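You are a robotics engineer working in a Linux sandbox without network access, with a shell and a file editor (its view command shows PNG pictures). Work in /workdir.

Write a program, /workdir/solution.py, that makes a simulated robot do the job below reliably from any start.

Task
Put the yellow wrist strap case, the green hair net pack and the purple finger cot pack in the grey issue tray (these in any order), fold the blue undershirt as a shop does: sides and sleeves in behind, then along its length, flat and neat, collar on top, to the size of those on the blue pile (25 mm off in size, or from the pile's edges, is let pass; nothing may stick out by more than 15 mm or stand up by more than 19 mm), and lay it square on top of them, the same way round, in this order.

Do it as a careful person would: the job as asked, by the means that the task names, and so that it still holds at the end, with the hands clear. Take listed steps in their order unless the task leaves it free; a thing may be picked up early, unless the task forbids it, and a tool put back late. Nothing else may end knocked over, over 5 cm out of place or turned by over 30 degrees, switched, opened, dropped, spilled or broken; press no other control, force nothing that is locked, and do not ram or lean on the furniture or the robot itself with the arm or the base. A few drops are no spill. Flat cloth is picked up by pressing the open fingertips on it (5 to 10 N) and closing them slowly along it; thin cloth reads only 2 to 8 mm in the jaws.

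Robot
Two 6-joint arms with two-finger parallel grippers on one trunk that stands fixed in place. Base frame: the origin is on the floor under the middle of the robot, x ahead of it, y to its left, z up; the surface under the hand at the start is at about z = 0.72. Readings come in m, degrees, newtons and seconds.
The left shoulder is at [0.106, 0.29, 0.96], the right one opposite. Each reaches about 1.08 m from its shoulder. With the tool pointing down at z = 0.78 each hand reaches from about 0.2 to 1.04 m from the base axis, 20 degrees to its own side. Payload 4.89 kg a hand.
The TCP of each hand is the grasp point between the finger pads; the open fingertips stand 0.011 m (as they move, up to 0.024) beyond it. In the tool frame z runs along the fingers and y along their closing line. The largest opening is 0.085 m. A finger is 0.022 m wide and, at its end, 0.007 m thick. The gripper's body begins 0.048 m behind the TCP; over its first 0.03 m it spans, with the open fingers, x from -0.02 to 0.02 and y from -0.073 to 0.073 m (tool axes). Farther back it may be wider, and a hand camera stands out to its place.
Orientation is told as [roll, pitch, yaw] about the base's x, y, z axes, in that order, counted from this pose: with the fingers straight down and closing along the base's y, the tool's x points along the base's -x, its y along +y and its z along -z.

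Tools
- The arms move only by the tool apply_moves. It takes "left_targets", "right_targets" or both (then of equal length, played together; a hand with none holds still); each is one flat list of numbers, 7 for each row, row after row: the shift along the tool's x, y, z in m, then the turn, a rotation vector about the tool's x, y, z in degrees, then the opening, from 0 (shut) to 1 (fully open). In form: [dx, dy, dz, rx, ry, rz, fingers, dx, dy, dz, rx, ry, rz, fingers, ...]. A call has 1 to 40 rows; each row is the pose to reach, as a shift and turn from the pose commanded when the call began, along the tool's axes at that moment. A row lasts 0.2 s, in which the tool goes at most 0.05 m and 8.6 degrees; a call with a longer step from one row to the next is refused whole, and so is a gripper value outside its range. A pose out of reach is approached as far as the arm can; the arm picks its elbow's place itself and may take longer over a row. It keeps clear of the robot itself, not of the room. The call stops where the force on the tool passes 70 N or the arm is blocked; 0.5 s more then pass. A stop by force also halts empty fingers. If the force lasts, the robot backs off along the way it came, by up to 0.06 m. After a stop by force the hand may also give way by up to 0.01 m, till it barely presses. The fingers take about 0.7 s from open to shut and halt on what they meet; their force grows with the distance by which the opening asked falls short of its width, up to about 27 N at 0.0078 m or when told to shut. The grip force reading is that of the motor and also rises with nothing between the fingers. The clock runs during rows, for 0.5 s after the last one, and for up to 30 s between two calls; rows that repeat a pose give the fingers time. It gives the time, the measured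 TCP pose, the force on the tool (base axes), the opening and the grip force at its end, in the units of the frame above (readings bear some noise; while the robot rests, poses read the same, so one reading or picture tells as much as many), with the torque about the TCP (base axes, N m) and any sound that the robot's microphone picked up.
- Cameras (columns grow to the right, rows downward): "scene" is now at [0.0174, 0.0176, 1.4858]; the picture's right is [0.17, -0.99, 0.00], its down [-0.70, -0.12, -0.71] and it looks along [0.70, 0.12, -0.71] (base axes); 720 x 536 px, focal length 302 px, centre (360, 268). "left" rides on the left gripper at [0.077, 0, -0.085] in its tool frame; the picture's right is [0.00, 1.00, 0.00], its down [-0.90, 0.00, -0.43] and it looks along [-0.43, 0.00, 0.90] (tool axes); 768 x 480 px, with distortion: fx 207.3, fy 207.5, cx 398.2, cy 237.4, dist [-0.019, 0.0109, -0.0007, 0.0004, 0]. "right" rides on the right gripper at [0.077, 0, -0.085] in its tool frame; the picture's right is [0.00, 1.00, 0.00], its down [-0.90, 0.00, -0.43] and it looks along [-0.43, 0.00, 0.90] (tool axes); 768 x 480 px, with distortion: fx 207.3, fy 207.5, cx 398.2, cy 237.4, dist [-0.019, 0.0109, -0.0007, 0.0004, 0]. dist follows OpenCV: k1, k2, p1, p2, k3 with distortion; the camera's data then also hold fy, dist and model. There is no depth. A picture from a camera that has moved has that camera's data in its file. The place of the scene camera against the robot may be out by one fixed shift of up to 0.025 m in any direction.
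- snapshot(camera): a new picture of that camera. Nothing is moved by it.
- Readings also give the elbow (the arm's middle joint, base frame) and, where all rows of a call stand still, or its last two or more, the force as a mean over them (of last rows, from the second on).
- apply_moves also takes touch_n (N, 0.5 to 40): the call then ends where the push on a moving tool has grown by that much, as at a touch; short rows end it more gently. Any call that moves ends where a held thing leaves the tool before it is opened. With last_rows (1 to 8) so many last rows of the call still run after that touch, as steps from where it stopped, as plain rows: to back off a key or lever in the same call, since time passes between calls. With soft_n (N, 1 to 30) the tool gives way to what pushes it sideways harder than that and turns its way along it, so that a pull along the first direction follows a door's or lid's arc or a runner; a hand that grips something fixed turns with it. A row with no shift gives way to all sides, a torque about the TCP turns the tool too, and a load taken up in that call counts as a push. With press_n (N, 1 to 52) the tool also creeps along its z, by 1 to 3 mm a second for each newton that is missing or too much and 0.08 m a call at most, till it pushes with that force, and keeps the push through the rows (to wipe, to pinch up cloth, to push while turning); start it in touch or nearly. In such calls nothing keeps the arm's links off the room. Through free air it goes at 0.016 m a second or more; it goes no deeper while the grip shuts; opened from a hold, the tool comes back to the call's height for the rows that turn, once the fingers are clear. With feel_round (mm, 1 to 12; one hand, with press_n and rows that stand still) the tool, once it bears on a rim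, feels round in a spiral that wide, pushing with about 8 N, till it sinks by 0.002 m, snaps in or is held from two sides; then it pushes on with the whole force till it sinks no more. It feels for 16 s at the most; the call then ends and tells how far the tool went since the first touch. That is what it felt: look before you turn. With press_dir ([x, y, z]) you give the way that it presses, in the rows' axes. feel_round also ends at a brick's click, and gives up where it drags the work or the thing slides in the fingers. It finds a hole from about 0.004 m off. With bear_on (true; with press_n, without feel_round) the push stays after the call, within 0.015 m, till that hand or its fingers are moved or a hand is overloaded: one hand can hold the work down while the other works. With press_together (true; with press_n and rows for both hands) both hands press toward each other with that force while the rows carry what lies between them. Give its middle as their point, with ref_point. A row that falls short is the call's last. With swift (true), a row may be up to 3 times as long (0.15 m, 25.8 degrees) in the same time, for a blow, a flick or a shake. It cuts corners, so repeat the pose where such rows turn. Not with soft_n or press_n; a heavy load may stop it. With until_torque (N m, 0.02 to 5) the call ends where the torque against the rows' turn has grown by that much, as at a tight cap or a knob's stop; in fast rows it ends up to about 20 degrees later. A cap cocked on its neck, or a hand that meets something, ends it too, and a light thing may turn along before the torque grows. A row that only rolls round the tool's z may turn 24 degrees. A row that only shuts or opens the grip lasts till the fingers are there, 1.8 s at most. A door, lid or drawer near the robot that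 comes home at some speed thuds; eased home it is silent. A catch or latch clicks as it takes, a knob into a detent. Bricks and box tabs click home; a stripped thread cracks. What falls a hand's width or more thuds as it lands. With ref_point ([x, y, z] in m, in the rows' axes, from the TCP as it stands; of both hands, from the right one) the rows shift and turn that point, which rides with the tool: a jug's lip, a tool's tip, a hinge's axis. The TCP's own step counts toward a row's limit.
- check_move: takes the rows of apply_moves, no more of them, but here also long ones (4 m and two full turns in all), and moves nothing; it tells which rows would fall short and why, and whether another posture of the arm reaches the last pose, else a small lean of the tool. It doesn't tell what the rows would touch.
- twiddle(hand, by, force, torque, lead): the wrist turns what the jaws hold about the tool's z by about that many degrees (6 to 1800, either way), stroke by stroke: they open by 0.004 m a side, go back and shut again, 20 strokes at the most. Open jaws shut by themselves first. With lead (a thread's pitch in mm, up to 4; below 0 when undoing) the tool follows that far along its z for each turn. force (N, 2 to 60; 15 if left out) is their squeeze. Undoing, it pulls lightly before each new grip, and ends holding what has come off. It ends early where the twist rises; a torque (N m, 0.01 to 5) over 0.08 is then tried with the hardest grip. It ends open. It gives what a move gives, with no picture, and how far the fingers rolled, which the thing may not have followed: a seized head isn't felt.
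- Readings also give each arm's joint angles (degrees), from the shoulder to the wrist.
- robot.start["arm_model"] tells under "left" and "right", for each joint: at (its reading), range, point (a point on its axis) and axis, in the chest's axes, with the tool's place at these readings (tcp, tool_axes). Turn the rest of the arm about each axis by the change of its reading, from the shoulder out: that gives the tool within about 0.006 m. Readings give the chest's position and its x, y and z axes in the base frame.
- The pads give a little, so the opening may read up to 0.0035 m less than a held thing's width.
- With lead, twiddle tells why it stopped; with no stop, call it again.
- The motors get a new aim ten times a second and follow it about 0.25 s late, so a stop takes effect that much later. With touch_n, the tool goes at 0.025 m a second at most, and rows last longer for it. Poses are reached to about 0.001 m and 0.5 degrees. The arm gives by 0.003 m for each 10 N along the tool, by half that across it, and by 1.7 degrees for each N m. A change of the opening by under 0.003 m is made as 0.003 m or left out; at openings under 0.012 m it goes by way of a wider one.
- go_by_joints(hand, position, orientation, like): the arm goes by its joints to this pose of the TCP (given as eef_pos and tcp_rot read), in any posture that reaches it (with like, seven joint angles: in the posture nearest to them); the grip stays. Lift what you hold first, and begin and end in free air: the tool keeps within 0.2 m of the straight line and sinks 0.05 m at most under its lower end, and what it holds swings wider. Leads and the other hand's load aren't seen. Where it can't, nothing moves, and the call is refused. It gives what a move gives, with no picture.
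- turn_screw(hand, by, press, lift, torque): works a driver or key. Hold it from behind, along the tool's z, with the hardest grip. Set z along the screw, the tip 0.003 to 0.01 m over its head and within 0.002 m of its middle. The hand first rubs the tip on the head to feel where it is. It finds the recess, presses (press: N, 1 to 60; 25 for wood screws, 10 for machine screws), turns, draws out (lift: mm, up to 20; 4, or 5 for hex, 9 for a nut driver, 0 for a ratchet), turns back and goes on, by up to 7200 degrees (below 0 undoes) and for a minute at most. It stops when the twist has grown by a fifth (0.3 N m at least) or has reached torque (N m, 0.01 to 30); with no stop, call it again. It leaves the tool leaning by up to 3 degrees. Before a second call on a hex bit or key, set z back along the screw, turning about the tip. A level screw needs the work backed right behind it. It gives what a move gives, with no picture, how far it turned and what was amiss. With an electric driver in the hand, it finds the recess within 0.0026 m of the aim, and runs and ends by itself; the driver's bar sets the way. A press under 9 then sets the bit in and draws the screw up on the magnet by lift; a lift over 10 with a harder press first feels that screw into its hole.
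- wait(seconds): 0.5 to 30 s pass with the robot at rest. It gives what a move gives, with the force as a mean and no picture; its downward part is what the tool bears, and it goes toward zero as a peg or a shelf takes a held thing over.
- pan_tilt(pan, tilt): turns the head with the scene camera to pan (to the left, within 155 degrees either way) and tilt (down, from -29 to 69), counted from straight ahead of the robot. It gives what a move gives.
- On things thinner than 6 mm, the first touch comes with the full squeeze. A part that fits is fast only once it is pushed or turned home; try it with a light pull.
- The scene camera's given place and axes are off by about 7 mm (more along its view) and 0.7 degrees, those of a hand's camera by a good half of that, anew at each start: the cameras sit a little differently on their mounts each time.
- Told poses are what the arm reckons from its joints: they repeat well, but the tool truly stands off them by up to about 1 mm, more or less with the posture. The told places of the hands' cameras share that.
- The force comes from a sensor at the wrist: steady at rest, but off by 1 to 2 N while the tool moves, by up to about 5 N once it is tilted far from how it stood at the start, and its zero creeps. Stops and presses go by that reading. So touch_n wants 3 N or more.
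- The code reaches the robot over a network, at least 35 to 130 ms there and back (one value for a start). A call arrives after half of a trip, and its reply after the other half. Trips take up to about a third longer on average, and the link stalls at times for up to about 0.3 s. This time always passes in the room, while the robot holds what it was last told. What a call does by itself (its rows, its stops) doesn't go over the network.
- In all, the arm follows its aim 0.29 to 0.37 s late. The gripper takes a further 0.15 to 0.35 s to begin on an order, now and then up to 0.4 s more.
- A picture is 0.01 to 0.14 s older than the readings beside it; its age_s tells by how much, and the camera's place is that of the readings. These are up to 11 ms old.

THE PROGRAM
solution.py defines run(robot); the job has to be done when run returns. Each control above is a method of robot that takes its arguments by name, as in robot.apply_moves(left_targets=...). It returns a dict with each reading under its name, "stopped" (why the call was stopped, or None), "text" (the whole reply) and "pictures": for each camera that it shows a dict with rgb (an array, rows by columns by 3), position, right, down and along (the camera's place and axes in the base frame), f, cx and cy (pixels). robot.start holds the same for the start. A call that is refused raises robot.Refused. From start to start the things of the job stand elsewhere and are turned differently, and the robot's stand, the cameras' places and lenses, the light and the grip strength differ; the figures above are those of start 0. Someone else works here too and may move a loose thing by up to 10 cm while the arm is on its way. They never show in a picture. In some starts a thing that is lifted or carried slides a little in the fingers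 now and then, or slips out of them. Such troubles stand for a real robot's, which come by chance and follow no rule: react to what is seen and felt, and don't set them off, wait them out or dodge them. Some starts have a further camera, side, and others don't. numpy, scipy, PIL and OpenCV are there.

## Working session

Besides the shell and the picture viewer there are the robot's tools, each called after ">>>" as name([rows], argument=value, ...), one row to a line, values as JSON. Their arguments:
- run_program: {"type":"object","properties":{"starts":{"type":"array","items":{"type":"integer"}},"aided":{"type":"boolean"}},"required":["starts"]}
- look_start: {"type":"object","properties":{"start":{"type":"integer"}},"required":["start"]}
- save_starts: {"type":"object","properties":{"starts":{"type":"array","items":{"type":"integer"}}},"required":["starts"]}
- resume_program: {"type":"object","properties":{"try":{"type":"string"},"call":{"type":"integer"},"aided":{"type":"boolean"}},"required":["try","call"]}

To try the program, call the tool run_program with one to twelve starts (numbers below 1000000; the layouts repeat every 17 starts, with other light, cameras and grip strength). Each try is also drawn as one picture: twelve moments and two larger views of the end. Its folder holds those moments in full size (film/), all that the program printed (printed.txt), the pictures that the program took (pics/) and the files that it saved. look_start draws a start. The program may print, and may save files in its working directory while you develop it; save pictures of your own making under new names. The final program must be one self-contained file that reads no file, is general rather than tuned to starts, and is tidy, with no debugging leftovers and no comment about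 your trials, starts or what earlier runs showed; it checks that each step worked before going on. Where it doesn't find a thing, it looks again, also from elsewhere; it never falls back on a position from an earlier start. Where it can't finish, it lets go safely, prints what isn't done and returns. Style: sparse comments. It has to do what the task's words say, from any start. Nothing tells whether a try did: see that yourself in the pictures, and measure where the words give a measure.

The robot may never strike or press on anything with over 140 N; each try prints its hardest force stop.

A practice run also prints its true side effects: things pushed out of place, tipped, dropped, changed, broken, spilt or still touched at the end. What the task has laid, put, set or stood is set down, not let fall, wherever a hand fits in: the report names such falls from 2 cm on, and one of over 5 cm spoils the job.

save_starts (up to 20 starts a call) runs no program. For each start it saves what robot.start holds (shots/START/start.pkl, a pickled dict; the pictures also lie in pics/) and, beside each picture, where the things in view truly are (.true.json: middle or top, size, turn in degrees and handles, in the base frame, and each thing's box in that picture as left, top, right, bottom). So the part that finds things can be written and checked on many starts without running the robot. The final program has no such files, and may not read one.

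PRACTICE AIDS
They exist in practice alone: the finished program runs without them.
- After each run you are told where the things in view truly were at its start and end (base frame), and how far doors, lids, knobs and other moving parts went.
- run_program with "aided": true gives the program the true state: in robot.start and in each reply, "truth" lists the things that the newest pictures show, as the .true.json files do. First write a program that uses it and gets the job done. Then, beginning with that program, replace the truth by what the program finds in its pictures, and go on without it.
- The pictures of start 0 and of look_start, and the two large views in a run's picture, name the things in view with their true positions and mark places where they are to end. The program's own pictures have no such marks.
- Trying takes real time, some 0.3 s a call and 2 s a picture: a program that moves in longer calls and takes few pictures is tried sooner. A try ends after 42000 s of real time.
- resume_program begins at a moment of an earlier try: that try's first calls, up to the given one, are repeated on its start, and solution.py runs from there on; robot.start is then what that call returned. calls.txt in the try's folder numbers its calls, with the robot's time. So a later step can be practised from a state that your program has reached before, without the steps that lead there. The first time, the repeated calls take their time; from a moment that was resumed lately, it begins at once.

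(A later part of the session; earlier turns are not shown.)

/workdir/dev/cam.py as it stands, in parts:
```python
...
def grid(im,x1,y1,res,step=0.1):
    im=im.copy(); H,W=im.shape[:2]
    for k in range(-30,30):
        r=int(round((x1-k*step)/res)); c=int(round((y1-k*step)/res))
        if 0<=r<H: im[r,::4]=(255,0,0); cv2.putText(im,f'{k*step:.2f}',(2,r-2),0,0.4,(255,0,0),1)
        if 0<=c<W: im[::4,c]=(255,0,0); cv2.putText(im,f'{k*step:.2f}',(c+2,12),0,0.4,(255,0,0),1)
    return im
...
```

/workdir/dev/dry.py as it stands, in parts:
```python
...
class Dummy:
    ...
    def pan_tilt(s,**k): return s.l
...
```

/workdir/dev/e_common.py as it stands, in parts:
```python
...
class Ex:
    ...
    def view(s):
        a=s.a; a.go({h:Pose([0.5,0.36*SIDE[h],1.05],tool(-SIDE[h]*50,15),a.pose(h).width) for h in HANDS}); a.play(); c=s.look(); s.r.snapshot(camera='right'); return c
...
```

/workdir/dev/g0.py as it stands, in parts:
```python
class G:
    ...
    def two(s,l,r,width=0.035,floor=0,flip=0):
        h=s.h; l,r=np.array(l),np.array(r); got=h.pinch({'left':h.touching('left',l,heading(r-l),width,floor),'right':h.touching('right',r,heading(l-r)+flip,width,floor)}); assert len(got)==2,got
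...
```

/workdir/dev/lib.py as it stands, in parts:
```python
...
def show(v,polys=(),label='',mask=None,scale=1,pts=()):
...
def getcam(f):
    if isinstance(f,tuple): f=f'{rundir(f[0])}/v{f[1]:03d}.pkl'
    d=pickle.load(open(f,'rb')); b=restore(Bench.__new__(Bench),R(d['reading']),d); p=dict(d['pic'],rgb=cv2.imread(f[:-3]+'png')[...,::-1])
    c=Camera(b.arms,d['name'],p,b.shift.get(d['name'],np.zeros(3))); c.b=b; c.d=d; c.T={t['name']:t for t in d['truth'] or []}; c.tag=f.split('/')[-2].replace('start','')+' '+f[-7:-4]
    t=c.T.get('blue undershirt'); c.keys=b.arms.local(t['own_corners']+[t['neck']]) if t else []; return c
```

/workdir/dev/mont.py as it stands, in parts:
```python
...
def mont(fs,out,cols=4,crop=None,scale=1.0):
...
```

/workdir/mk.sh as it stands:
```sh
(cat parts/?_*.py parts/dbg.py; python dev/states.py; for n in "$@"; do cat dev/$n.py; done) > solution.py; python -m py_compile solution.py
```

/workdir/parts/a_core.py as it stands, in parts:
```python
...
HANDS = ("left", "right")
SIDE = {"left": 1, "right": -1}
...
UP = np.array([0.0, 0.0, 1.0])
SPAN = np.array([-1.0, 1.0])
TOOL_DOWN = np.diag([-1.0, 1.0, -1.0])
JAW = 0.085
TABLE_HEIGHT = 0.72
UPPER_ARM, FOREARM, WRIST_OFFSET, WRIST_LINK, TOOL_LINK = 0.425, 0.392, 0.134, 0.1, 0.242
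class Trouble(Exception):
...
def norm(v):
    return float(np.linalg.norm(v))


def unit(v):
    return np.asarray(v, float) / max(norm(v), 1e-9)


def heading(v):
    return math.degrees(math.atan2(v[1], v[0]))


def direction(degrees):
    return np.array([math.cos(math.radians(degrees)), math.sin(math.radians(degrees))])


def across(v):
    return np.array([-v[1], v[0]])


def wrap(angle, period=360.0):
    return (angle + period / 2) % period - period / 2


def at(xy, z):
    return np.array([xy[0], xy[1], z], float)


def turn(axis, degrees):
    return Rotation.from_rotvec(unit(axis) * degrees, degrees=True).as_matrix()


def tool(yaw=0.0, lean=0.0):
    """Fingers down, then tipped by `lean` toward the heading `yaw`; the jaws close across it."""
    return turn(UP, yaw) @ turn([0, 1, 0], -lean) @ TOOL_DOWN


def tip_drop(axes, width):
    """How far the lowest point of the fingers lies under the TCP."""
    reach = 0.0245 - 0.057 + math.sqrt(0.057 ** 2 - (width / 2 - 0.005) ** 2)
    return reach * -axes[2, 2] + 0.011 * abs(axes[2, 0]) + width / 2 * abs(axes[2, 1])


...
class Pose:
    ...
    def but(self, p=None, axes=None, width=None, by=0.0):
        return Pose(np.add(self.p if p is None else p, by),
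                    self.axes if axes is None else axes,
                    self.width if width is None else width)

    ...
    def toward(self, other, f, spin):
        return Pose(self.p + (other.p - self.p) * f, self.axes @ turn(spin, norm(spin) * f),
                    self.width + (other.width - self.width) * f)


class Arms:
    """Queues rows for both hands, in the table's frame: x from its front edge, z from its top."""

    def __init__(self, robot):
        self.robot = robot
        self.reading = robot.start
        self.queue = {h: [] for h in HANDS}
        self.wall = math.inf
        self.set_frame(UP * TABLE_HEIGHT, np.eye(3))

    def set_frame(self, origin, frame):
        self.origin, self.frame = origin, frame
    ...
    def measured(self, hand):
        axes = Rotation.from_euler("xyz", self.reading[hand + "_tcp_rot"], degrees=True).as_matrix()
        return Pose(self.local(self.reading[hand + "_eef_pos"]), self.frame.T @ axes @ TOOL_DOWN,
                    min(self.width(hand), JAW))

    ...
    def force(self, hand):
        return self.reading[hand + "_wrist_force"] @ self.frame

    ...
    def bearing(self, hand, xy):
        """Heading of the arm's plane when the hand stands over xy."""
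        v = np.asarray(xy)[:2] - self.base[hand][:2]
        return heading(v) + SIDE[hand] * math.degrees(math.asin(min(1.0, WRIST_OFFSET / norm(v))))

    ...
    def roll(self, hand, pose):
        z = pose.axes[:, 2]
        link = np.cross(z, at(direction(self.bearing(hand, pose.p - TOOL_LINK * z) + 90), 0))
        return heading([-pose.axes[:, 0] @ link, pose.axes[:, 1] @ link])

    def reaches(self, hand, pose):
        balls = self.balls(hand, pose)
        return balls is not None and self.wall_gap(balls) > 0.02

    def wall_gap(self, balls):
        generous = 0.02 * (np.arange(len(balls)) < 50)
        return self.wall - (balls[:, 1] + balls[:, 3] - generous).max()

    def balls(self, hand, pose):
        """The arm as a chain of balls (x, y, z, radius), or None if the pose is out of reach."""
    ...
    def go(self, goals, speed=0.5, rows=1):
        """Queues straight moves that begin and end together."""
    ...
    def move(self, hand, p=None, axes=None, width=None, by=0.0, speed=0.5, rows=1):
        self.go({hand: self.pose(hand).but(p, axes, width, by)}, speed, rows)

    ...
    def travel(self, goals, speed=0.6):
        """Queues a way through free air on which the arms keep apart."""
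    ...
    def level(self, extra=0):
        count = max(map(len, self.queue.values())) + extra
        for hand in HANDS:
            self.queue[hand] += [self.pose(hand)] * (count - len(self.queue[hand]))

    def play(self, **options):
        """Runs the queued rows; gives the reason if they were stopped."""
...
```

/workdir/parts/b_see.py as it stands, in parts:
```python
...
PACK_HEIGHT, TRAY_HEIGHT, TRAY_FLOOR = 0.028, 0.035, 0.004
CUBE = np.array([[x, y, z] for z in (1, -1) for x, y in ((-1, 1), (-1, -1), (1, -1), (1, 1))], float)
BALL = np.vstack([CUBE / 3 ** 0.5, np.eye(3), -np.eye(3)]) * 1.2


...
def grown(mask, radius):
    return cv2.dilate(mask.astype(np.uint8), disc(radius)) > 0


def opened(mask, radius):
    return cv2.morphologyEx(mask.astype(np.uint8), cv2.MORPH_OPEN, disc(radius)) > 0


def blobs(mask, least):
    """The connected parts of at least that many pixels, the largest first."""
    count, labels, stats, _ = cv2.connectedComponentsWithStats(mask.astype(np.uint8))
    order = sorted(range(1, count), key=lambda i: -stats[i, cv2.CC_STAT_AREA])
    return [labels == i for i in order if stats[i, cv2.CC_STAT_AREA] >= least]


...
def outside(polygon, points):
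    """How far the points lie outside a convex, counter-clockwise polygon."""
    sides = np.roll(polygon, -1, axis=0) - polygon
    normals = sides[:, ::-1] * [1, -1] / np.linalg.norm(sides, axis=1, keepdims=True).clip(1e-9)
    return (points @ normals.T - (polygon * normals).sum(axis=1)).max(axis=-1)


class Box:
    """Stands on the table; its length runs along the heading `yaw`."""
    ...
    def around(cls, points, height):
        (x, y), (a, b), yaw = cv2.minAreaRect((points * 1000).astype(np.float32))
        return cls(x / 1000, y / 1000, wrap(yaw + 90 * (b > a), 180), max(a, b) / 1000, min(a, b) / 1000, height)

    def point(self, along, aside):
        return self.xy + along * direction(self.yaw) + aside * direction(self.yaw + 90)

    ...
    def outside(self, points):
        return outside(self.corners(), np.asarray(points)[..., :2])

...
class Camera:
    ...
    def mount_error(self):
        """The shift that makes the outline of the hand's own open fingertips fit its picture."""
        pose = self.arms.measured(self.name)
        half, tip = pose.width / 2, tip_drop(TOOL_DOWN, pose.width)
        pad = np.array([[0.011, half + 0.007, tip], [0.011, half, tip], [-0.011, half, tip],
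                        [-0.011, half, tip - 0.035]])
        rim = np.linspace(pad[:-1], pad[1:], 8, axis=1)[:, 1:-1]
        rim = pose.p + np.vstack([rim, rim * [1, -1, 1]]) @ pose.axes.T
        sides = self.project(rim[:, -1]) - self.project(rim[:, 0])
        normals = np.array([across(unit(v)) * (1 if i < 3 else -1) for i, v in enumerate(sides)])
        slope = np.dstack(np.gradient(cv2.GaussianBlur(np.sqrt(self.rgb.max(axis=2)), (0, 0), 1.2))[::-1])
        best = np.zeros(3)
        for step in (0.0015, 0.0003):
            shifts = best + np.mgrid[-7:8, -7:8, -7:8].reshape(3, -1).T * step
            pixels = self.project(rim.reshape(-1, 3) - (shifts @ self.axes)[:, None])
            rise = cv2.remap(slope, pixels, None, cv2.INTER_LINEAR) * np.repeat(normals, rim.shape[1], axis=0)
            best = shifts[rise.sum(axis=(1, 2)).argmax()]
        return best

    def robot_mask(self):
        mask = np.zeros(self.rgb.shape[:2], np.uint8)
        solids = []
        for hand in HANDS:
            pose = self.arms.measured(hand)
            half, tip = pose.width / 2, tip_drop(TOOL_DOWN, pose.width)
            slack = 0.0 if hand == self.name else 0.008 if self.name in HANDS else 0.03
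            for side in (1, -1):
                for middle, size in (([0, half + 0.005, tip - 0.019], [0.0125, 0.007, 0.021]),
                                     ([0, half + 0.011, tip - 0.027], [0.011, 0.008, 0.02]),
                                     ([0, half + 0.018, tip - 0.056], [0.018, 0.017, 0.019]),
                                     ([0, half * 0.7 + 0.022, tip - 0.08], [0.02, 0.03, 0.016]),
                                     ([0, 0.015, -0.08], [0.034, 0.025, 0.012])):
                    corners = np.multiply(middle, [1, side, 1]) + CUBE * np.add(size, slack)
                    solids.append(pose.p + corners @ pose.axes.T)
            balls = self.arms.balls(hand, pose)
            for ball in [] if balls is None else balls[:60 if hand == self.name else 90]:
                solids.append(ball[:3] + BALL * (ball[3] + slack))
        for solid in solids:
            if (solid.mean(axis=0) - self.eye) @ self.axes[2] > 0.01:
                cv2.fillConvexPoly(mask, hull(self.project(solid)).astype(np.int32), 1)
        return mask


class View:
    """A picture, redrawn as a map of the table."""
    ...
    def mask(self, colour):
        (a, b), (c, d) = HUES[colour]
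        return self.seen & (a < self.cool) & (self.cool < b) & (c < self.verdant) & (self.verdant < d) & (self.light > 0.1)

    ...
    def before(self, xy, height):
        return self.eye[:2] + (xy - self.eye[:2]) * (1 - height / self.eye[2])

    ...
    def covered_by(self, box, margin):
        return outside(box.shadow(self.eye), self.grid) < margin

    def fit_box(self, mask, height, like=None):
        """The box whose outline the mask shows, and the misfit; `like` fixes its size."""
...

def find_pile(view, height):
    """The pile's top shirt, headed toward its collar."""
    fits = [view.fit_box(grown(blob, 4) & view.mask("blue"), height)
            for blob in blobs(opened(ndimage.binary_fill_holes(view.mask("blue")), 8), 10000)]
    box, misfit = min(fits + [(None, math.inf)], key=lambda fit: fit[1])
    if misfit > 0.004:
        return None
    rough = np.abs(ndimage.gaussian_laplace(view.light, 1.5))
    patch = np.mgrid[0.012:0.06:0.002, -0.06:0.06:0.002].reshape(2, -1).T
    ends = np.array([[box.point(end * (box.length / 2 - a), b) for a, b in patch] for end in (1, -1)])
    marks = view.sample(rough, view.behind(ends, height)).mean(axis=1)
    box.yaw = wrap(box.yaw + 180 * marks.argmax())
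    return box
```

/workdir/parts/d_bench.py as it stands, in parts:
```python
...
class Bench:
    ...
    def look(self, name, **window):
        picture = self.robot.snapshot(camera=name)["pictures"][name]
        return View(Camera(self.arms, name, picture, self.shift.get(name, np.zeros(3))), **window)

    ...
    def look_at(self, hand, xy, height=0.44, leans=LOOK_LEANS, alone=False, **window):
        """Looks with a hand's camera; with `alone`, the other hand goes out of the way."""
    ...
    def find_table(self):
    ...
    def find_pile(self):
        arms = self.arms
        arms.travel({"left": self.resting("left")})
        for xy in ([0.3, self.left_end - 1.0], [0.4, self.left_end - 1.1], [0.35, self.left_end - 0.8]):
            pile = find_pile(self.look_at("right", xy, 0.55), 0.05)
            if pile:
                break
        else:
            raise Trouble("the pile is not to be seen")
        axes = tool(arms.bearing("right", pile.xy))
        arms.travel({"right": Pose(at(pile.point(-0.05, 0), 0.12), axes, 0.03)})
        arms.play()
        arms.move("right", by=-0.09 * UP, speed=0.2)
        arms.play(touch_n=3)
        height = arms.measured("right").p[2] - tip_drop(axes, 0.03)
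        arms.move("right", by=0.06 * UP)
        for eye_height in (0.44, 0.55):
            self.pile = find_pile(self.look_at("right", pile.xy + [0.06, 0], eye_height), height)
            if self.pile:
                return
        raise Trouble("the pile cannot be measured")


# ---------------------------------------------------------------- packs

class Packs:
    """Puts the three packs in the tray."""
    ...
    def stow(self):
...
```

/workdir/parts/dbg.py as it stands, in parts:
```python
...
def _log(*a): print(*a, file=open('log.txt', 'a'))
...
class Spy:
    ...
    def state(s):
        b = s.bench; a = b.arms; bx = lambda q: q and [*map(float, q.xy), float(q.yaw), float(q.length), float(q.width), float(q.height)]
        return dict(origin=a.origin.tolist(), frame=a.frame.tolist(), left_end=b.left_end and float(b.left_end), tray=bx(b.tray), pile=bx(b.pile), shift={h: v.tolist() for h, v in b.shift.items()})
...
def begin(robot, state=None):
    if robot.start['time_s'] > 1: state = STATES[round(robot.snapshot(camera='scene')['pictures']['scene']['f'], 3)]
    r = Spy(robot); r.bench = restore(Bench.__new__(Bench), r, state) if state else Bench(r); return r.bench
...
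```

View /workdir/v/a.png

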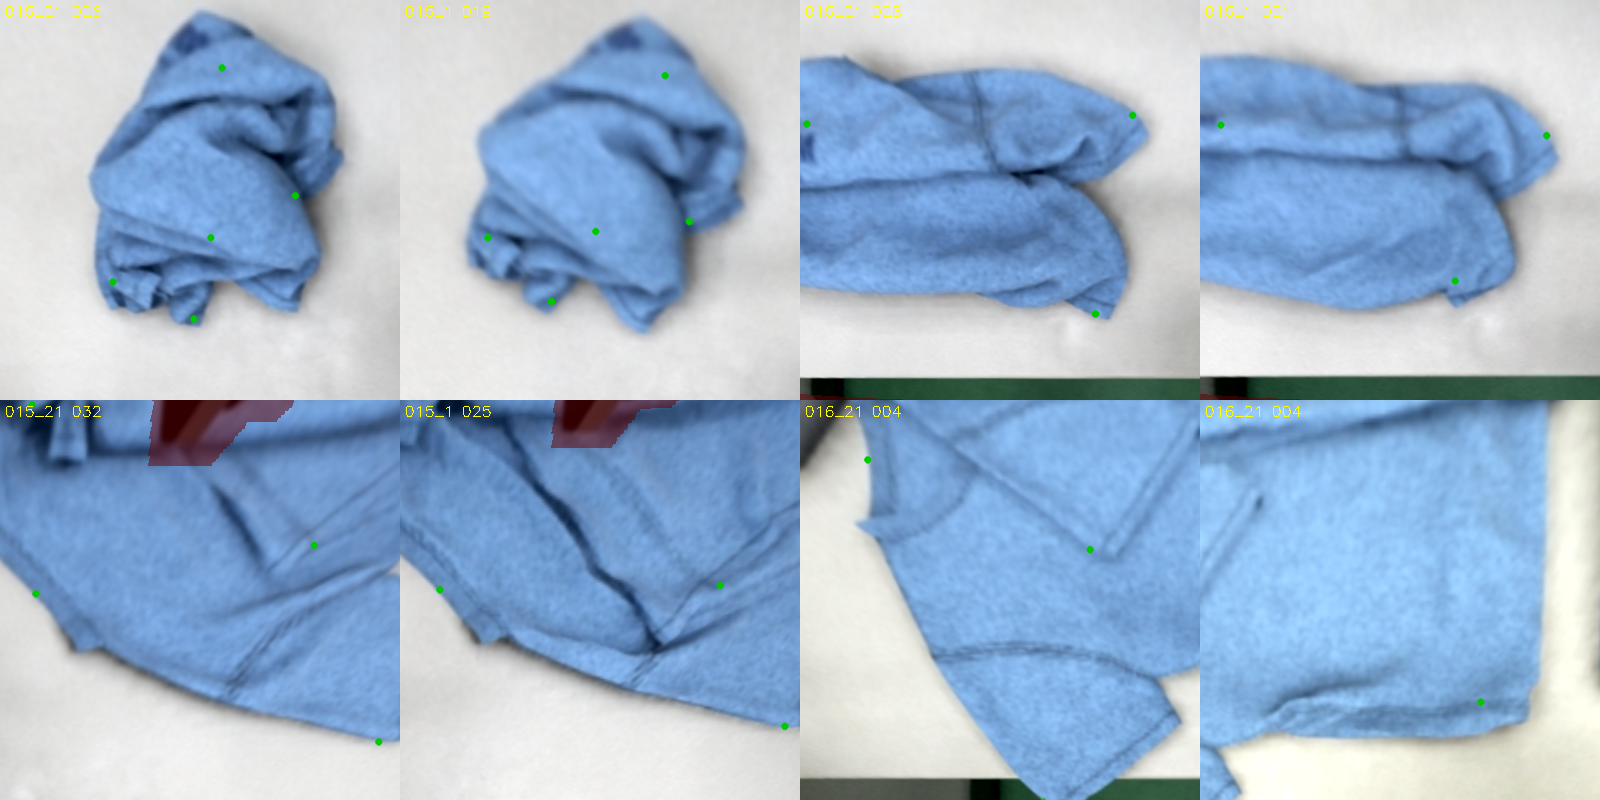

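```bash
cd /workdir && mkdir -p old && cp -r parts old/parts1 && python - <<'E'
s=open('parts/a_core.py').read()
s=s.replace('''JAW = 0.085
''','''CUBE = np.array([[x, y, z] for z in (1, -1) for x, y in ((-1, 1), (-1, -1), (1, -1), (1, 1))], float)
JAW = 0.085
''')
s=s.replace('''                    self.width + (other.width - self.width) * f)

''','''                    self.width + (other.width - self.width) * f)

    def solids(self, slack=0.0):
        """The gripper as boxes, each given by its corners."""
        half, tip = self.width / 2, tip_drop(TOOL_DOWN, self.width)
        parts = (([0, half + 0.005, tip - 0.019], [0.0125, 0.007, 0.021]),
                 ([0, half + 0.011, tip - 0.027], [0.011, 0.008, 0.02]),
                 ([0, half + 0.018, tip - 0.056], [0.018, 0.017, 0.019]),
                 ([0, half * 0.7 + 0.022, tip - 0.08], [0.02, 0.03, 0.016]),
                 ([0, 0.015, -0.08], [0.034, 0.025, 0.012]))
        return [self.p + (np.multiply(middle, [1, side, 1]) + CUBE * np.add(size, slack)) @ self.axes.T
                for side in (1, -1) for middle, size in parts]

''')
s=s.replace('''        self.wall = math.inf
''','''        self.wall, self.obstacles = math.inf, []
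''')
s=s.replace('''    def wall_gap(self, balls):''','''    def overlap(self, pose, steepness=10.0):
        """How far the gripper would have to rise to clear the obstacles, whose sides count as slopes."""
        points = np.vstack(pose.solids())
        return max([(box.height - steepness * (box.outside(points) - 0.015).clip(0) - points[:, 2]).max()
                    for box in self.obstacles] + [-1.0])

    def wall_gap(self, balls):''')
open('parts/a_core.py','w').write(s)
s=open('parts/b_see.py').read()
s=s.replace('''CUBE = np.array([[x, y, z] for z in (1, -1) for x, y in ((-1, 1), (-1, -1), (1, -1), (1, 1))], float)
''','')
i=s.index("            half, tip = pose.width / 2, tip_drop(TOOL_DOWN, pose.width)\n            slack"); j=s.index("            balls = self.arms.balls(hand, pose)")
s=s[:i]+'''            slack = 0.0 if hand == self.name else 0.008 if self.name in HANDS else 0.03
            solids += pose.solids(slack)
'''+s[j:]
s+='''

class Outline:
    """The outline of the shirt on the table, clockwise."""

    def __init__(self, view, pile):
        parts = blobs(opened(view.mask("blue"), 1) & ~view.covered_by(pile, 0.02), 0.015 / view.step ** 2)
        if not parts:
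            raise Trouble("the shirt is not to be seen")
        self.view, self.mask = view, ndimage.binary_fill_holes(parts[0])
        points, true = view.outline(self.mask)
        self.points = view.before(ndimage.gaussian_filter1d(points, 1, axis=0, mode="wrap"), 0.004)[true]
        if len(self.points) < 100:
            raise Trouble("the shirt is hidden")

    def extreme(self, angle):
        return self.points[(self.points @ direction(angle)).argmax()]

    def inward(self, point, radius=0.05):
        """The heading from a point of the outline into the cloth."""
        near = self.mask & (np.linalg.norm(self.view.grid - point, axis=2) < radius)
        return heading(self.view.grid[near].mean(axis=0) - point)

    def edge(self, point, angle):
        """Where the outline is last crossed on the way from a point along a heading."""
        way, offsets = direction(angle), self.points - point
        ahead = offsets[np.abs(offsets @ across(way)) < 0.005] @ way
        if not len(ahead):
            raise Trouble("an edge of the shirt is not to be seen")
        return point + ahead.max() * way

    def sleeve(self, angle):
        """The tip of the sleeve that points along the heading, and the end of its top seam at the neck."""
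        points = np.roll(self.points, -(self.points @ direction(angle)).argmax(), axis=0)
        reach = np.maximum.accumulate(np.linalg.norm(points - points[0], axis=1))
        options = [i for i in np.flatnonzero(np.abs(reach - TOP_SEAM) < 0.045) if i < len(points) - 12]
        if not options:
            raise Trouble("no sleeve lies spread out")
        neck = max(options, key=lambda i: (points[i] - points[i - 12]) @ across(unit(points[i + 12] - points[i - 12])))
        bulge = (points[:neck] - points[0]) @ across(unit(points[neck] - points[0]))
        if bulge.min() < -0.02 or bulge.max() > 0.05:
            raise Trouble("no sleeve lies spread out")
        return points[0], points[neck]
'''
s=s.replace("BALL = np","TOP_SEAM = 0.33\nBALL = np")
open('parts/b_see.py','w').write(s)
E
cat > parts/e_cloth.py <<'E'


# ---------------------------------------------------------------- handling cloth

PRESS, GIVE = 8.0, 0.0003
FINGERTIP = 0.024


class Hands:
    """Picks up, carries and lets go of cloth. Points are those of the fingertips."""

    def __init__(self, arms):
        self.arms = arms

    def tip(self, hand):
        pose = self.arms.pose(hand)
        return pose.p + FINGERTIP * pose.axes[:, 2]

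    def span(self):
        return norm(self.tip("left") - self.tip("right"))

    def yaw(self, hand):
        x, y, _ = self.arms.pose(hand).axes.T
        return heading([y[1] - x[0], -y[0] - x[1]])

    def eased(self, hand, tip, axes, width):
        """The pose with the fingertips there that leans the least from these axes, or None."""
        outward = at(direction(self.arms.bearing(hand, tip)), 0)
        for lean in sorted(range(-48, 91, 3), key=abs):
            leaning = turn(np.cross(outward, UP), lean) @ axes
            pose = Pose(tip - FINGERTIP * leaning[:, 2], leaning, width)
            if leaning[2, 2] < -0.5 and all(self.arms.reaches(hand, pose.but(by=m * outward)) for m in SPAN * 0.012):
                return pose
        return None

    def carrying(self, hand, tip, yaw, tilt=(0.0, 0.0)):
        """`tilt` tips the fingers that way by that many degrees."""
        return self.eased(hand, np.array(tip), turn(at(-across(tilt), 0), norm(tilt)) @ tool(yaw), 0.0)

    def haul(self, goals, speed=0.24):
        """Queues straight moves, raised where they pass the tray or the pile."""
        arms = self.arms
        if None in goals.values():
            raise Trouble("the hands do not reach far enough to handle the shirt")
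        arms.level()
        first = len(arms.queue["left"])
        arms.go(goals, speed)
        for hand in goals:
            arms.queue[hand][first:] = [pose.but(by=max(0.0, arms.overlap(pose, 1.5) + 0.004) * UP)
                                        for pose in arms.queue[hand][first:]]

    def carry(self, left, right, speed=0.24, tilt=0.0, splay=0.0):
        """Moves both hands, their jaws square to the line between them, tipped forward and inward."""
        line = heading(np.subtract(right, left))
        self.haul({h: self.carrying(h, tip, self.yaw(h) + wrap(line - self.yaw(h), 90),
                                    tilt * direction(line + 90) + splay * SIDE[h] * direction(line))
                   for h, tip in zip(HANDS, (left, right))}, speed)

    def free(self, hand, pose):
        return self.arms.reaches(hand, pose.but(by=-0.01 * UP)) and self.arms.overlap(pose) < 0.008

    def touching(self, hand, xy, yaw, width, floor=0.0):
        for lean in (0, 10, -10, 20, -20, 30, -30, 40, -40):
            axes = tool(yaw, lean)
            pose = Pose(at(xy - 0.02 * axes[:2, 2], floor - 0.0005 + tip_drop(axes, width)), axes, width)
            if self.free(hand, pose):
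                return pose
        raise Trouble(f"the {hand} hand cannot get at the cloth at {np.round(xy, 2)}")

    def descend(self, poses):
        arms = self.arms
        arms.travel({h: pose.but(by=0.085 * UP) for h, pose in poses.items()})
        arms.go({h: pose.but(by=0.008 * UP) for h, pose in poses.items()}, 0.16)
        arms.go(poses)

    def pinch(self, poses):
        """Presses the open fingertips on flat cloth and shuts them along it."""
        arms = self.arms
        self.descend(poses)
        for _ in range(5):
            arms.play()
            missing = {h: PRESS - arms.force(h)[2] for h in poses}
            pressed = {h: arms.pose(h).but(by=-GIVE * missing[h] * UP) for h in poses}
            if max(missing.values()) < 3:
                break
            arms.go(pressed)
        for part in (0.8, 0.5, 0.0) if max(pose.width for pose in poses.values()) > 0.052 else (0.0,):
            for hand, pose in pressed.items():
                rise = tip_drop(pose.axes, pose.width * part) - tip_drop(pose.axes, pose.width)
                arms.move(hand, pose.p + rise * UP, width=pose.width * part)
        self.check(poses)

    def scooping(self, hand, corner, headings, depth=0.04, thickness=0.005, floor=0.0):
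        """Poses in which one fingertip stays on the cloth while the other sweeps its corner up against it."""
        for inward in headings:
            for lean in (0, 10, -10, 20, -20):
                poses = []
                for width in np.linspace(depth + 0.012, 0.7 * thickness, 5):
                    tilt = math.degrees(math.asin(min(thickness / width, 0.57)))
                    cos, sin = direction(tilt)
                    axes = turn(at(direction(inward - 90), 0), tilt) @ tool(wrap(inward + 90, 180), lean)
                    middle = at(corner + direction(inward) * (depth - width * cos / 2),
                                floor - 0.0015 + (0.007 + width / 2) * sin + 0.011 * abs(axes[2, 0]))
                    poses.append(Pose(middle - tip_drop(TOOL_DOWN, width) * axes[:, 2], axes, width))
                if all(self.free(hand, pose) for pose in poses):
                    return poses[:-1] + [poses[-1].but(width=0.0)]
        raise Trouble(f"the {hand} hand cannot get at the corner at {np.round(corner, 2)}")

    def scoop(self, ways):
        self.descend({h: poses[0] for h, poses in ways.items()})
        self.arms.level(1)
        for step in range(1, 5):
            self.arms.go({h: poses[step] for h, poses in ways.items()}, rows=2)
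        self.check(ways)

    def check(self, hands=HANDS):
        """Runs what is queued, and makes sure that these hands hold cloth."""
        arms = self.arms
        stopped = arms.play()
        if max(map(arms.width, hands)) > 0.012:
            arms.level(2)
            arms.play()
        if stopped or min(map(arms.width, hands)) < 0.0008:
            raise Trouble("a move was stopped" if stopped else "the cloth is not in the jaws")

    def stretch(self, most):
        """Draws the hands apart till the cloth between them is taut; gives its length."""
        line = self.tip("left") - self.tip("right")
        self.check()
        step = unit(line) * (most - norm(line)) / 2
        self.arms.go({h: self.arms.pose(h).but(by=step * SIDE[h]) for h in HANDS}, 0.2)
        self.arms.play(touch_n=3)
        return self.span()

    def tension(self):
        return (self.arms.force("right") - self.arms.force("left")) @ unit(self.tip("left") - self.tip("right")) / 2

    def release(self, hands=HANDS, width=0.035):
        arms = self.arms
        arms.level()
        arms.go({h: arms.pose(h).but(width=width) for h in hands})
        axes = {h: arms.pose(h).axes for h in hands}
        self.haul({h: self.eased(h, self.tip(h) + 0.05 * UP - 0.04 * axes[h][:, 2], axes[h], width) for h in hands}, 0.2)
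        arms.level()
E
cat > parts/f_shirt.py <<'E'


# ---------------------------------------------------------------- the shirt

HANG = 0.61
NECK_TO_FOLD = 0.063


class Shirt:
    """Spreads the shirt out along the table's front edge, collar to the left, folds it and lays it on the pile."""

    def __init__(self, bench):
        self.bench, self.arms, self.hands = bench, bench.arms, Hands(bench.arms)
        self.arms.obstacles = [bench.tray, bench.pile]
        self.pile_y = bench.pile.corners()[:, 1].max()
        self.mid_y = min(self.pile_y + 0.395, self.arms.wall - 0.46)

    def outline(self, hand, xy, height=0.4, alone=False):
        return Outline(self.bench.look_at(hand, xy, height, alone=alone), self.bench.pile)

    def line(self, span, x, z, speed=0.24, tilt=0.0, skew=(0.0, 0.0)):
        """Carries the cloth taut along the table's edge; `skew` sets the right hand farther and higher."""
        half = math.sqrt(span ** 2 - norm(skew) ** 2) / 2
        left = self.mid_y + min(half, 0.3)
        self.hands.carry([x, left, z], [x + skew[0], left - 2 * half, z + skew[1]], speed, tilt)

    def comb(self, span, x, z, skew=0.0):
        """Lets the cloth hang in front of the table and draws it up over the edge."""
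        self.line(span, -0.05, 0.4, 0.45, skew=(0, skew))
        self.line(span, -0.08, 0.08, 0.45, skew=(0, skew))
        self.arms.level(1)
        self.line(span, 0.05, 0.05, skew=skew * direction(25))
        self.line(span, x, z, skew=skew * direction(25))
        self.hands.check()

    def trail(self, angle=120):
        """Lifts the shirt by its corner toward that heading and trails it to the left."""
        hands = self.hands
        corner = self.outline("right", [0.25, self.pile_y + 0.25], 0.44, alone=True).extreme(angle)
        shirt = self.outline("left", corner + [0.03, 0.0], 0.33, alone=True)
        corner = shirt.extreme(angle)
        inward = shirt.inward(corner, 0.07)
        hands.pinch({"left": hands.touching("left", corner + 0.03 * direction(inward), wrap(inward, 180), 0.035, 0.003)})
        self.arms.move("left", by=0.1 * UP)
        hands.haul({"left": hands.carrying("left", [0.2, self.pile_y + 0.18, HANG + 0.15], -60)}, 0.5)
        self.arms.level(2)
        hands.check(["left"])
        hands.haul({"left": hands.carrying("left", [0.2, self.pile_y + 0.21, HANG], -60)}, 0.3)
        hands.haul({"left": hands.carrying("left", [0.2, self.mid_y + 0.29, HANG - 0.4], -90)}, 0.3)

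    def take_diagonal(self, angle=-130):
        """Adds the trailing corner toward that heading and spreads the shirt between the two."""
        hands = self.hands
        corner = self.outline("right", [0.2, self.pile_y + 0.16], 0.36).extreme(angle)
        hands.scoop({"right": hands.scooping("right", corner, angle + np.array([190, 170, 210]))})
        self.arms.move("right", by=0.05 * UP)
        self.line(0.6, 0.12, 0.52, 0.45)
        self.comb(hands.stretch(0.76) - 0.015, 0.44, 0.16)
        hands.haul({"left": hands.carrying("left", at(hands.tip("left")[:2] - [0.02, 0.1], 0.07), -90)})
        hands.release(["left"])

    def take_neck(self):
        """Changes the left hand's grip to the neck, above the right hand's hem corner, and lays the shirt out."""
        hands = self.hands
        tip, neck = self.outline("left", [0.2, self.mid_y + 0.03], 0.36).sleeve(210)
        seam = unit(tip - neck)
        xy = neck + 0.025 * seam + 0.016 * across(seam)
        hands.pinch({"left": hands.touching("left", xy, heading(hands.tip("right")[:2] - xy), 0.035)})
        hands.carry(hands.tip("left") + [0.05, 0.05, 0.25], at(hands.tip("right")[:2] - [0.03, 0], 0.3), 0.4)
        self.line(0.54, 0.12, 0.5, 0.45, skew=(0, 0.1))
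        self.comb(hands.stretch(0.7) - 0.01, 0.37, 0.07, 0.11)
        hands.carry(at(hands.tip("left")[:2] - [0, 0.005], 0.045), at(hands.tip("right")[:2] + [0, 0.005], 0.03))
        hands.release()

    def fold_far_side(self):
        """Picks the shirt up along the near side's fold and lays it out on its other face, that side folded in."""
        hands = self.hands
        shirt = self.outline("left", [0.24, self.mid_y + 0.2])
        _, neck = shirt.sleeve(165)
        shoulder = shirt.edge(neck - [NECK_TO_FOLD, 0.1], 90) - [0, 0.023]
        shirt = self.outline("right", [0.24, self.mid_y - 0.22])
        hem = [shirt.edge(shoulder + [x, -0.45], -90) for x in (0.0, 0.15)]
        square = heading(hem[1] - hem[0]) - 90
        side = shirt.edge(hem[0] + [0, 0.05], 180)[0]
        x = np.clip(shirt.edge(shoulder, square)[0], side + 0.065, side + 0.105)
        hem = shirt.edge(np.array([x, hem[0][1] + 0.1]), -90) + [0, 0.022]
        hands.pinch({"left": hands.touching("left", shoulder, -90, 0.05), "right": hands.touching("right", hem, 90, 0.07)})
        span = hands.span()
        self.line(span, 0.2, 0.2, 0.4)
        self.line(span + 0.02, 0.15, 0.52, 0.45)
        span = hands.stretch(span + 0.08) - 0.02
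        self.comb(span, 0.44, 0.07)
        self.line(span - 0.025, 0.49, 0.05, tilt=-20)
        hands.release()

    def fold_near_side(self):
        """Draws the shirt to the table's edge by sleeve and hem corner, and folds them in."""
        hands = self.hands
        shirt = self.outline("left", [0.24, self.mid_y + 0.2])
        sleeve, neck = shirt.sleeve(165)
        inward = shirt.inward(sleeve)
        shirt = self.outline("right", [0.28, self.mid_y - 0.22], 0.44)
        corner = shirt.extreme(230)
        top = neck - [NECK_TO_FOLD, 0.03]
        bottom = shirt.edge(corner + [0.2, 0.1], 0) - [self.bench.pile.width + 0.004, 0]
        hands.scoop({"left": hands.scooping("left", sleeve, [np.clip(inward, -35, -5)], 0.03),
                     "right": hands.scooping("right", corner, [35, 20, 5], 0.035)})
        over = across(unit(bottom - top))
        grips = np.array([hands.tip(h)[:2] for h in HANDS])
        flaps = (top - grips) @ over
        feet = grips + np.outer(flaps, over) + [0.015 - min(top[0], bottom[0]), 0]
        for part, rise, tilt in ((-1, 0, 20), (-0.55, 0.4, 10), (0.1, 0.5, 0), (0.65, 0.35, -20), (0.97, 0, -40)):
            hands.carry(*[at(foot + part * flap * over, 0.022 + rise * flap) for foot, flap in zip(feet, flaps)], 0.2, tilt)
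        hands.check()
        hands.release()

    def fold_length(self):
        """Lays the hem on the shoulders, away from the tray; gives the shoulders' corners, near and far."""
        hands, tray_y = self.hands, self.bench.tray.corners()[:, 1].min()
        shoulders = self.shoulders(self.outline("left", [0.18, self.mid_y + 0.22]))
        shirt = self.outline("right", [0.18, self.mid_y - 0.22])
        corners = np.array([shirt.extreme(225), shirt.extreme(-45)])
        hands.scoop({"left": hands.scooping("left", corners[0], [55, 47], 0.035, 0.008),
                     "right": hands.scooping("right", corners[1], [125, 133], 0.035, 0.008)})
        grips = np.array([hands.tip(h)[:2] for h in HANDS])
        inset = (grips - corners) * [1, -1] - [0, 0.008]
        radii = (shoulders + inset - grips)[:, 1] / 2
        fold_y = (grips[:, 1] + radii).mean()
        shift = np.clip(tray_y - 0.42, self.pile_y + 0.04, fold_y) - fold_y
        if shift < -0.02:
            hands.carry(*[at(grip + [0, 0.02], 0.11) for grip in grips], tilt=20, splay=12)
            hands.carry(*[at(grip + [0, shift + 0.03], 0.11) for grip in grips], tilt=20, splay=12)
            grips, shoulders = grips + [0, shift], shoulders + [0, shift]
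        for angle in (30, 60, 90, 120, 150, 174):
            cos, sin = direction(angle) * (1 - 0.1 * direction(angle)[1])
            hands.carry(*[at((a + b) / 2 + cos * (a - b) / 2, 0.005 + sin * radius)
                          for a, b, radius in zip(grips, shoulders + inset, radii)],
                        tilt=np.clip(90 - angle, -40, 20), splay=15)
            if angle == 90:
                hands.check()
                shoulders = self.shoulders(Outline(self.bench.look("left"), self.bench.pile))
        hands.check()
        hands.release()
        return shoulders

    @staticmethod
    def shoulders(shirt):
        top = shirt.extreme(90)[1]
        points = shirt.points[shirt.points[:, 1] > top - 0.1]
        return np.array([points[(points @ direction(angle)).argmax()] for angle in (145, 35)])

    def lay_on_pile(self, shoulders):
        """Turns the packet over by its shoulders and lays it on the pile."""
        hands, bench = self.hands, self.bench
        bench.measure_pile()
        pile = self.arms.obstacles[1] = bench.pile
        shirt = self.outline("left", shoulders.mean(axis=0) - [-0.04, 0.14], alone=True)
        packet = Box.around(shirt.view.before(shirt.points, 0.012), 0.03)
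        along = direction(90 + wrap(packet.yaw - 90, 90))
        hands.scoop({"left": hands.scooping("left", shoulders[1], [-125, -110, -133], 0.042, 0.014),
                     "right": hands.scooping("right", shoulders[0], [-55, -70], 0.042, 0.014)})
        grips = np.array([hands.tip(h)[:2] for h in HANDS])
        goals = np.array([pile.point(v @ along, -v @ across(along)) for v in grips - packet.xy])
        radius = (grips.mean(axis=0) - packet.xy) @ along + packet.length / 2
        span, turned = hands.span(), heading(goals[0] - goals[1])

        def hang(xy, z, line, tilt=0.0):
            hands.carry(at(xy + direction(line) * span / 2, z), at(xy - direction(line) * span / 2, z), 0.24, tilt, 15)

        line = heading(grips[0] - grips[1])
        for cos, sin in map(direction, (10, 25, 60, 90)):
            hang(grips.mean(axis=0) - radius * (1 - cos) * along, 0.01 + radius * sin, line)
        hands.check()
        span -= np.clip((hands.tension() - 1.5) * 0.003, -0.004, 0.02)
        short = next((v for v in np.outer(np.arange(0, 0.3, 0.01), unit(pile.xy - goals[1]))
                      if hands.carrying("left", at(goals[0] + v * 0.95, 0.09), turned)), None)
        if short is None:
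            raise Trouble("the left hand does not reach the pile")
        foot = goals.mean(axis=0) + short - (radius + 0.01) * direction(pile.yaw)
        hang(grips.mean(axis=0) - radius * along, radius + 0.1, line + 20)
        hang(foot, radius + 0.1, turned)
        self.arms.level(2)
        for cos, sin in map(direction, (85, 60, 35)):
            hang(foot + radius * cos * direction(pile.yaw), 0.01 + radius * sin, turned)
        hang(goals.mean(axis=0) + short, pile.height + 0.028, turned, -20)
        hands.check()
        hands.release(["left"])
        hands.haul({"right": hands.carrying("right", at(goals[1], pile.height + 0.028), hands.yaw("right"),
                                            30 * unit(pile.xy - goals[1]))}, 0.15)
        hands.check(["right"])
        hands.release(["right"])
E
python - <<'E'
s=open('/workdir/parts/d_bench.py').read()
old=s[s.index("        height = arms.measured(\"right\").p[2] - tip_drop(axes, 0.03)"):s.index("# ---------------------------------------------------------------- packs")]
s=s.replace(old,'''        pile.height = arms.measured("right").p[2] - tip_drop(axes, 0.03)
        arms.move("right", by=0.06 * UP)
        self.pile = pile
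        self.measure_pile()

    def measure_pile(self):
        for height in (0.44, 0.55):
            pile = find_pile(self.look_at("right", self.pile.xy + [0.06, 0], height, alone=True), self.pile.height, self.pile)
            if pile:
                self.pile = pile
                return
        raise Trouble("the pile cannot be measured")


''')
open('/workdir/parts/d_bench.py','w').write(s)
s=open('/workdir/parts/b_see.py').read()
s=s.replace('''def find_pile(view, height):
    """The pile's top shirt, headed toward its collar."""
    fits = [view.fit_box(grown(blob, 4) & view.mask("blue"), height)
            for blob in blobs(opened(ndimage.binary_fill_holes(view.mask("blue")), 8), 10000)]
''','''def find_pile(view, height, near=None):
    """The pile's top shirt, headed toward its collar."""
    blue = view.mask("blue") & (not near or view.covered_by(near, 0.03))
    fits = [view.fit_box(grown(blob, 4) & blue, height) for blob in blobs(opened(ndimage.binary_fill_holes(blue), 8), 10000)]
''')
open('/workdir/parts/b_see.py','w').write(s)
E
cat > dev/m0.py <<'E'

def stereo(b,x,y,z=0.0,hand='right'):
    for dx,dy in ((0.02,0.08),(0.02,-0.08),(0.0,0)): v=b.look_at(hand,[x+dx+0.03,y+dy],0.29+z,leans=(-8,0,10,20),alone=True)
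    _log('STEREO',b.robot.k,x,y,z)
STAGES=['trail','take_diagonal','take_neck','fold_far_side','fold_near_side','fold_length','lay_on_pile']
def chain(robot,first=None,last='lay_on_pile',arg=None):
    b=begin(robot); r=b.robot
    if not first:
        b.find_table(); b.find_pile(); Packs(b).stow(); b.arms.play(); r.pan_tilt(pan=0,tilt=35); _log('STATE',r.state())
    s=Shirt(b)
    for n in STAGES[STAGES.index(first or 'trail'):STAGES.index(last)+1]:
        b.arms.play(); _log('STAGE',n,'t',b.arms.reading['time_s'],arg if arg is None else arg.round(4).tolist()); arg=getattr(s,n)(*([] if arg is None else [arg]))
    if last=='lay_on_pile': stereo(b,*b.pile.xy,b.pile.height)
    return s
E
cat > dev/m1.py <<'E'
@logged
def run(robot): chain(robot)
E
sh mk.sh m0 m1 && cd dev && cat > t2.py <<'E'
from lib import *
ims=[]
for r,k,f in (('015_21',26,lambda o:[o.extreme(120),o.extreme(120)+0.03*direction(o.inward(o.extreme(120),0.07))]),('015_1',19,lambda o:[o.extreme(120),o.extreme(120)+0.03*direction(o.inward(o.extreme(120),0.07))]),('015_21',28,lambda o:[o.extreme(-130)]),('015_1',21,lambda o:[o.extreme(-130)]),('015_21',32,lambda o:o.sleeve(210)),('015_1',25,lambda o:o.sleeve(210)),('016_21',4,lambda o:o.sleeve(165)),('026_21',3,lambda o:[*o.sleeve(165),o.extreme(230)]),('031_21',2,lambda o:Shirt.shoulders(o))):
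    c=getcam((r,k)); v=View(c,x=(-0.08,0.55),y=(-0.45,0.45)); o=Outline(v,c.b.pile); p=f(o); print(r,k,np.round(p,3).tolist()); ims.append(show(v,[o.points],c.tag,pts=p))
mont(ims,'/workdir/v/a.png',5,scale=0.65)
E
python t2.py
```

```text
015_21 26 [[0.118, 0.089], [0.14, 0.069]]
015_1 19 [[0.217, 0.105], [0.231, 0.078]]
015_21 28 [[0.064, -0.18]]
015_1 21 [[0.104, -0.21]]
015_21 32 [[0.112, -0.165], [0.199, 0.161]]
015_1 25 [[0.126, -0.287], [0.207, 0.039]]
016_21 4 [[-0.033, 0.13], [0.252, 0.333]]
026_21 3 [[-0.003, 0.207], [0.296, 0.33], [0.126, -0.339]]
031_21 2 [[0.072, 0.315], [0.291, 0.292]]
```

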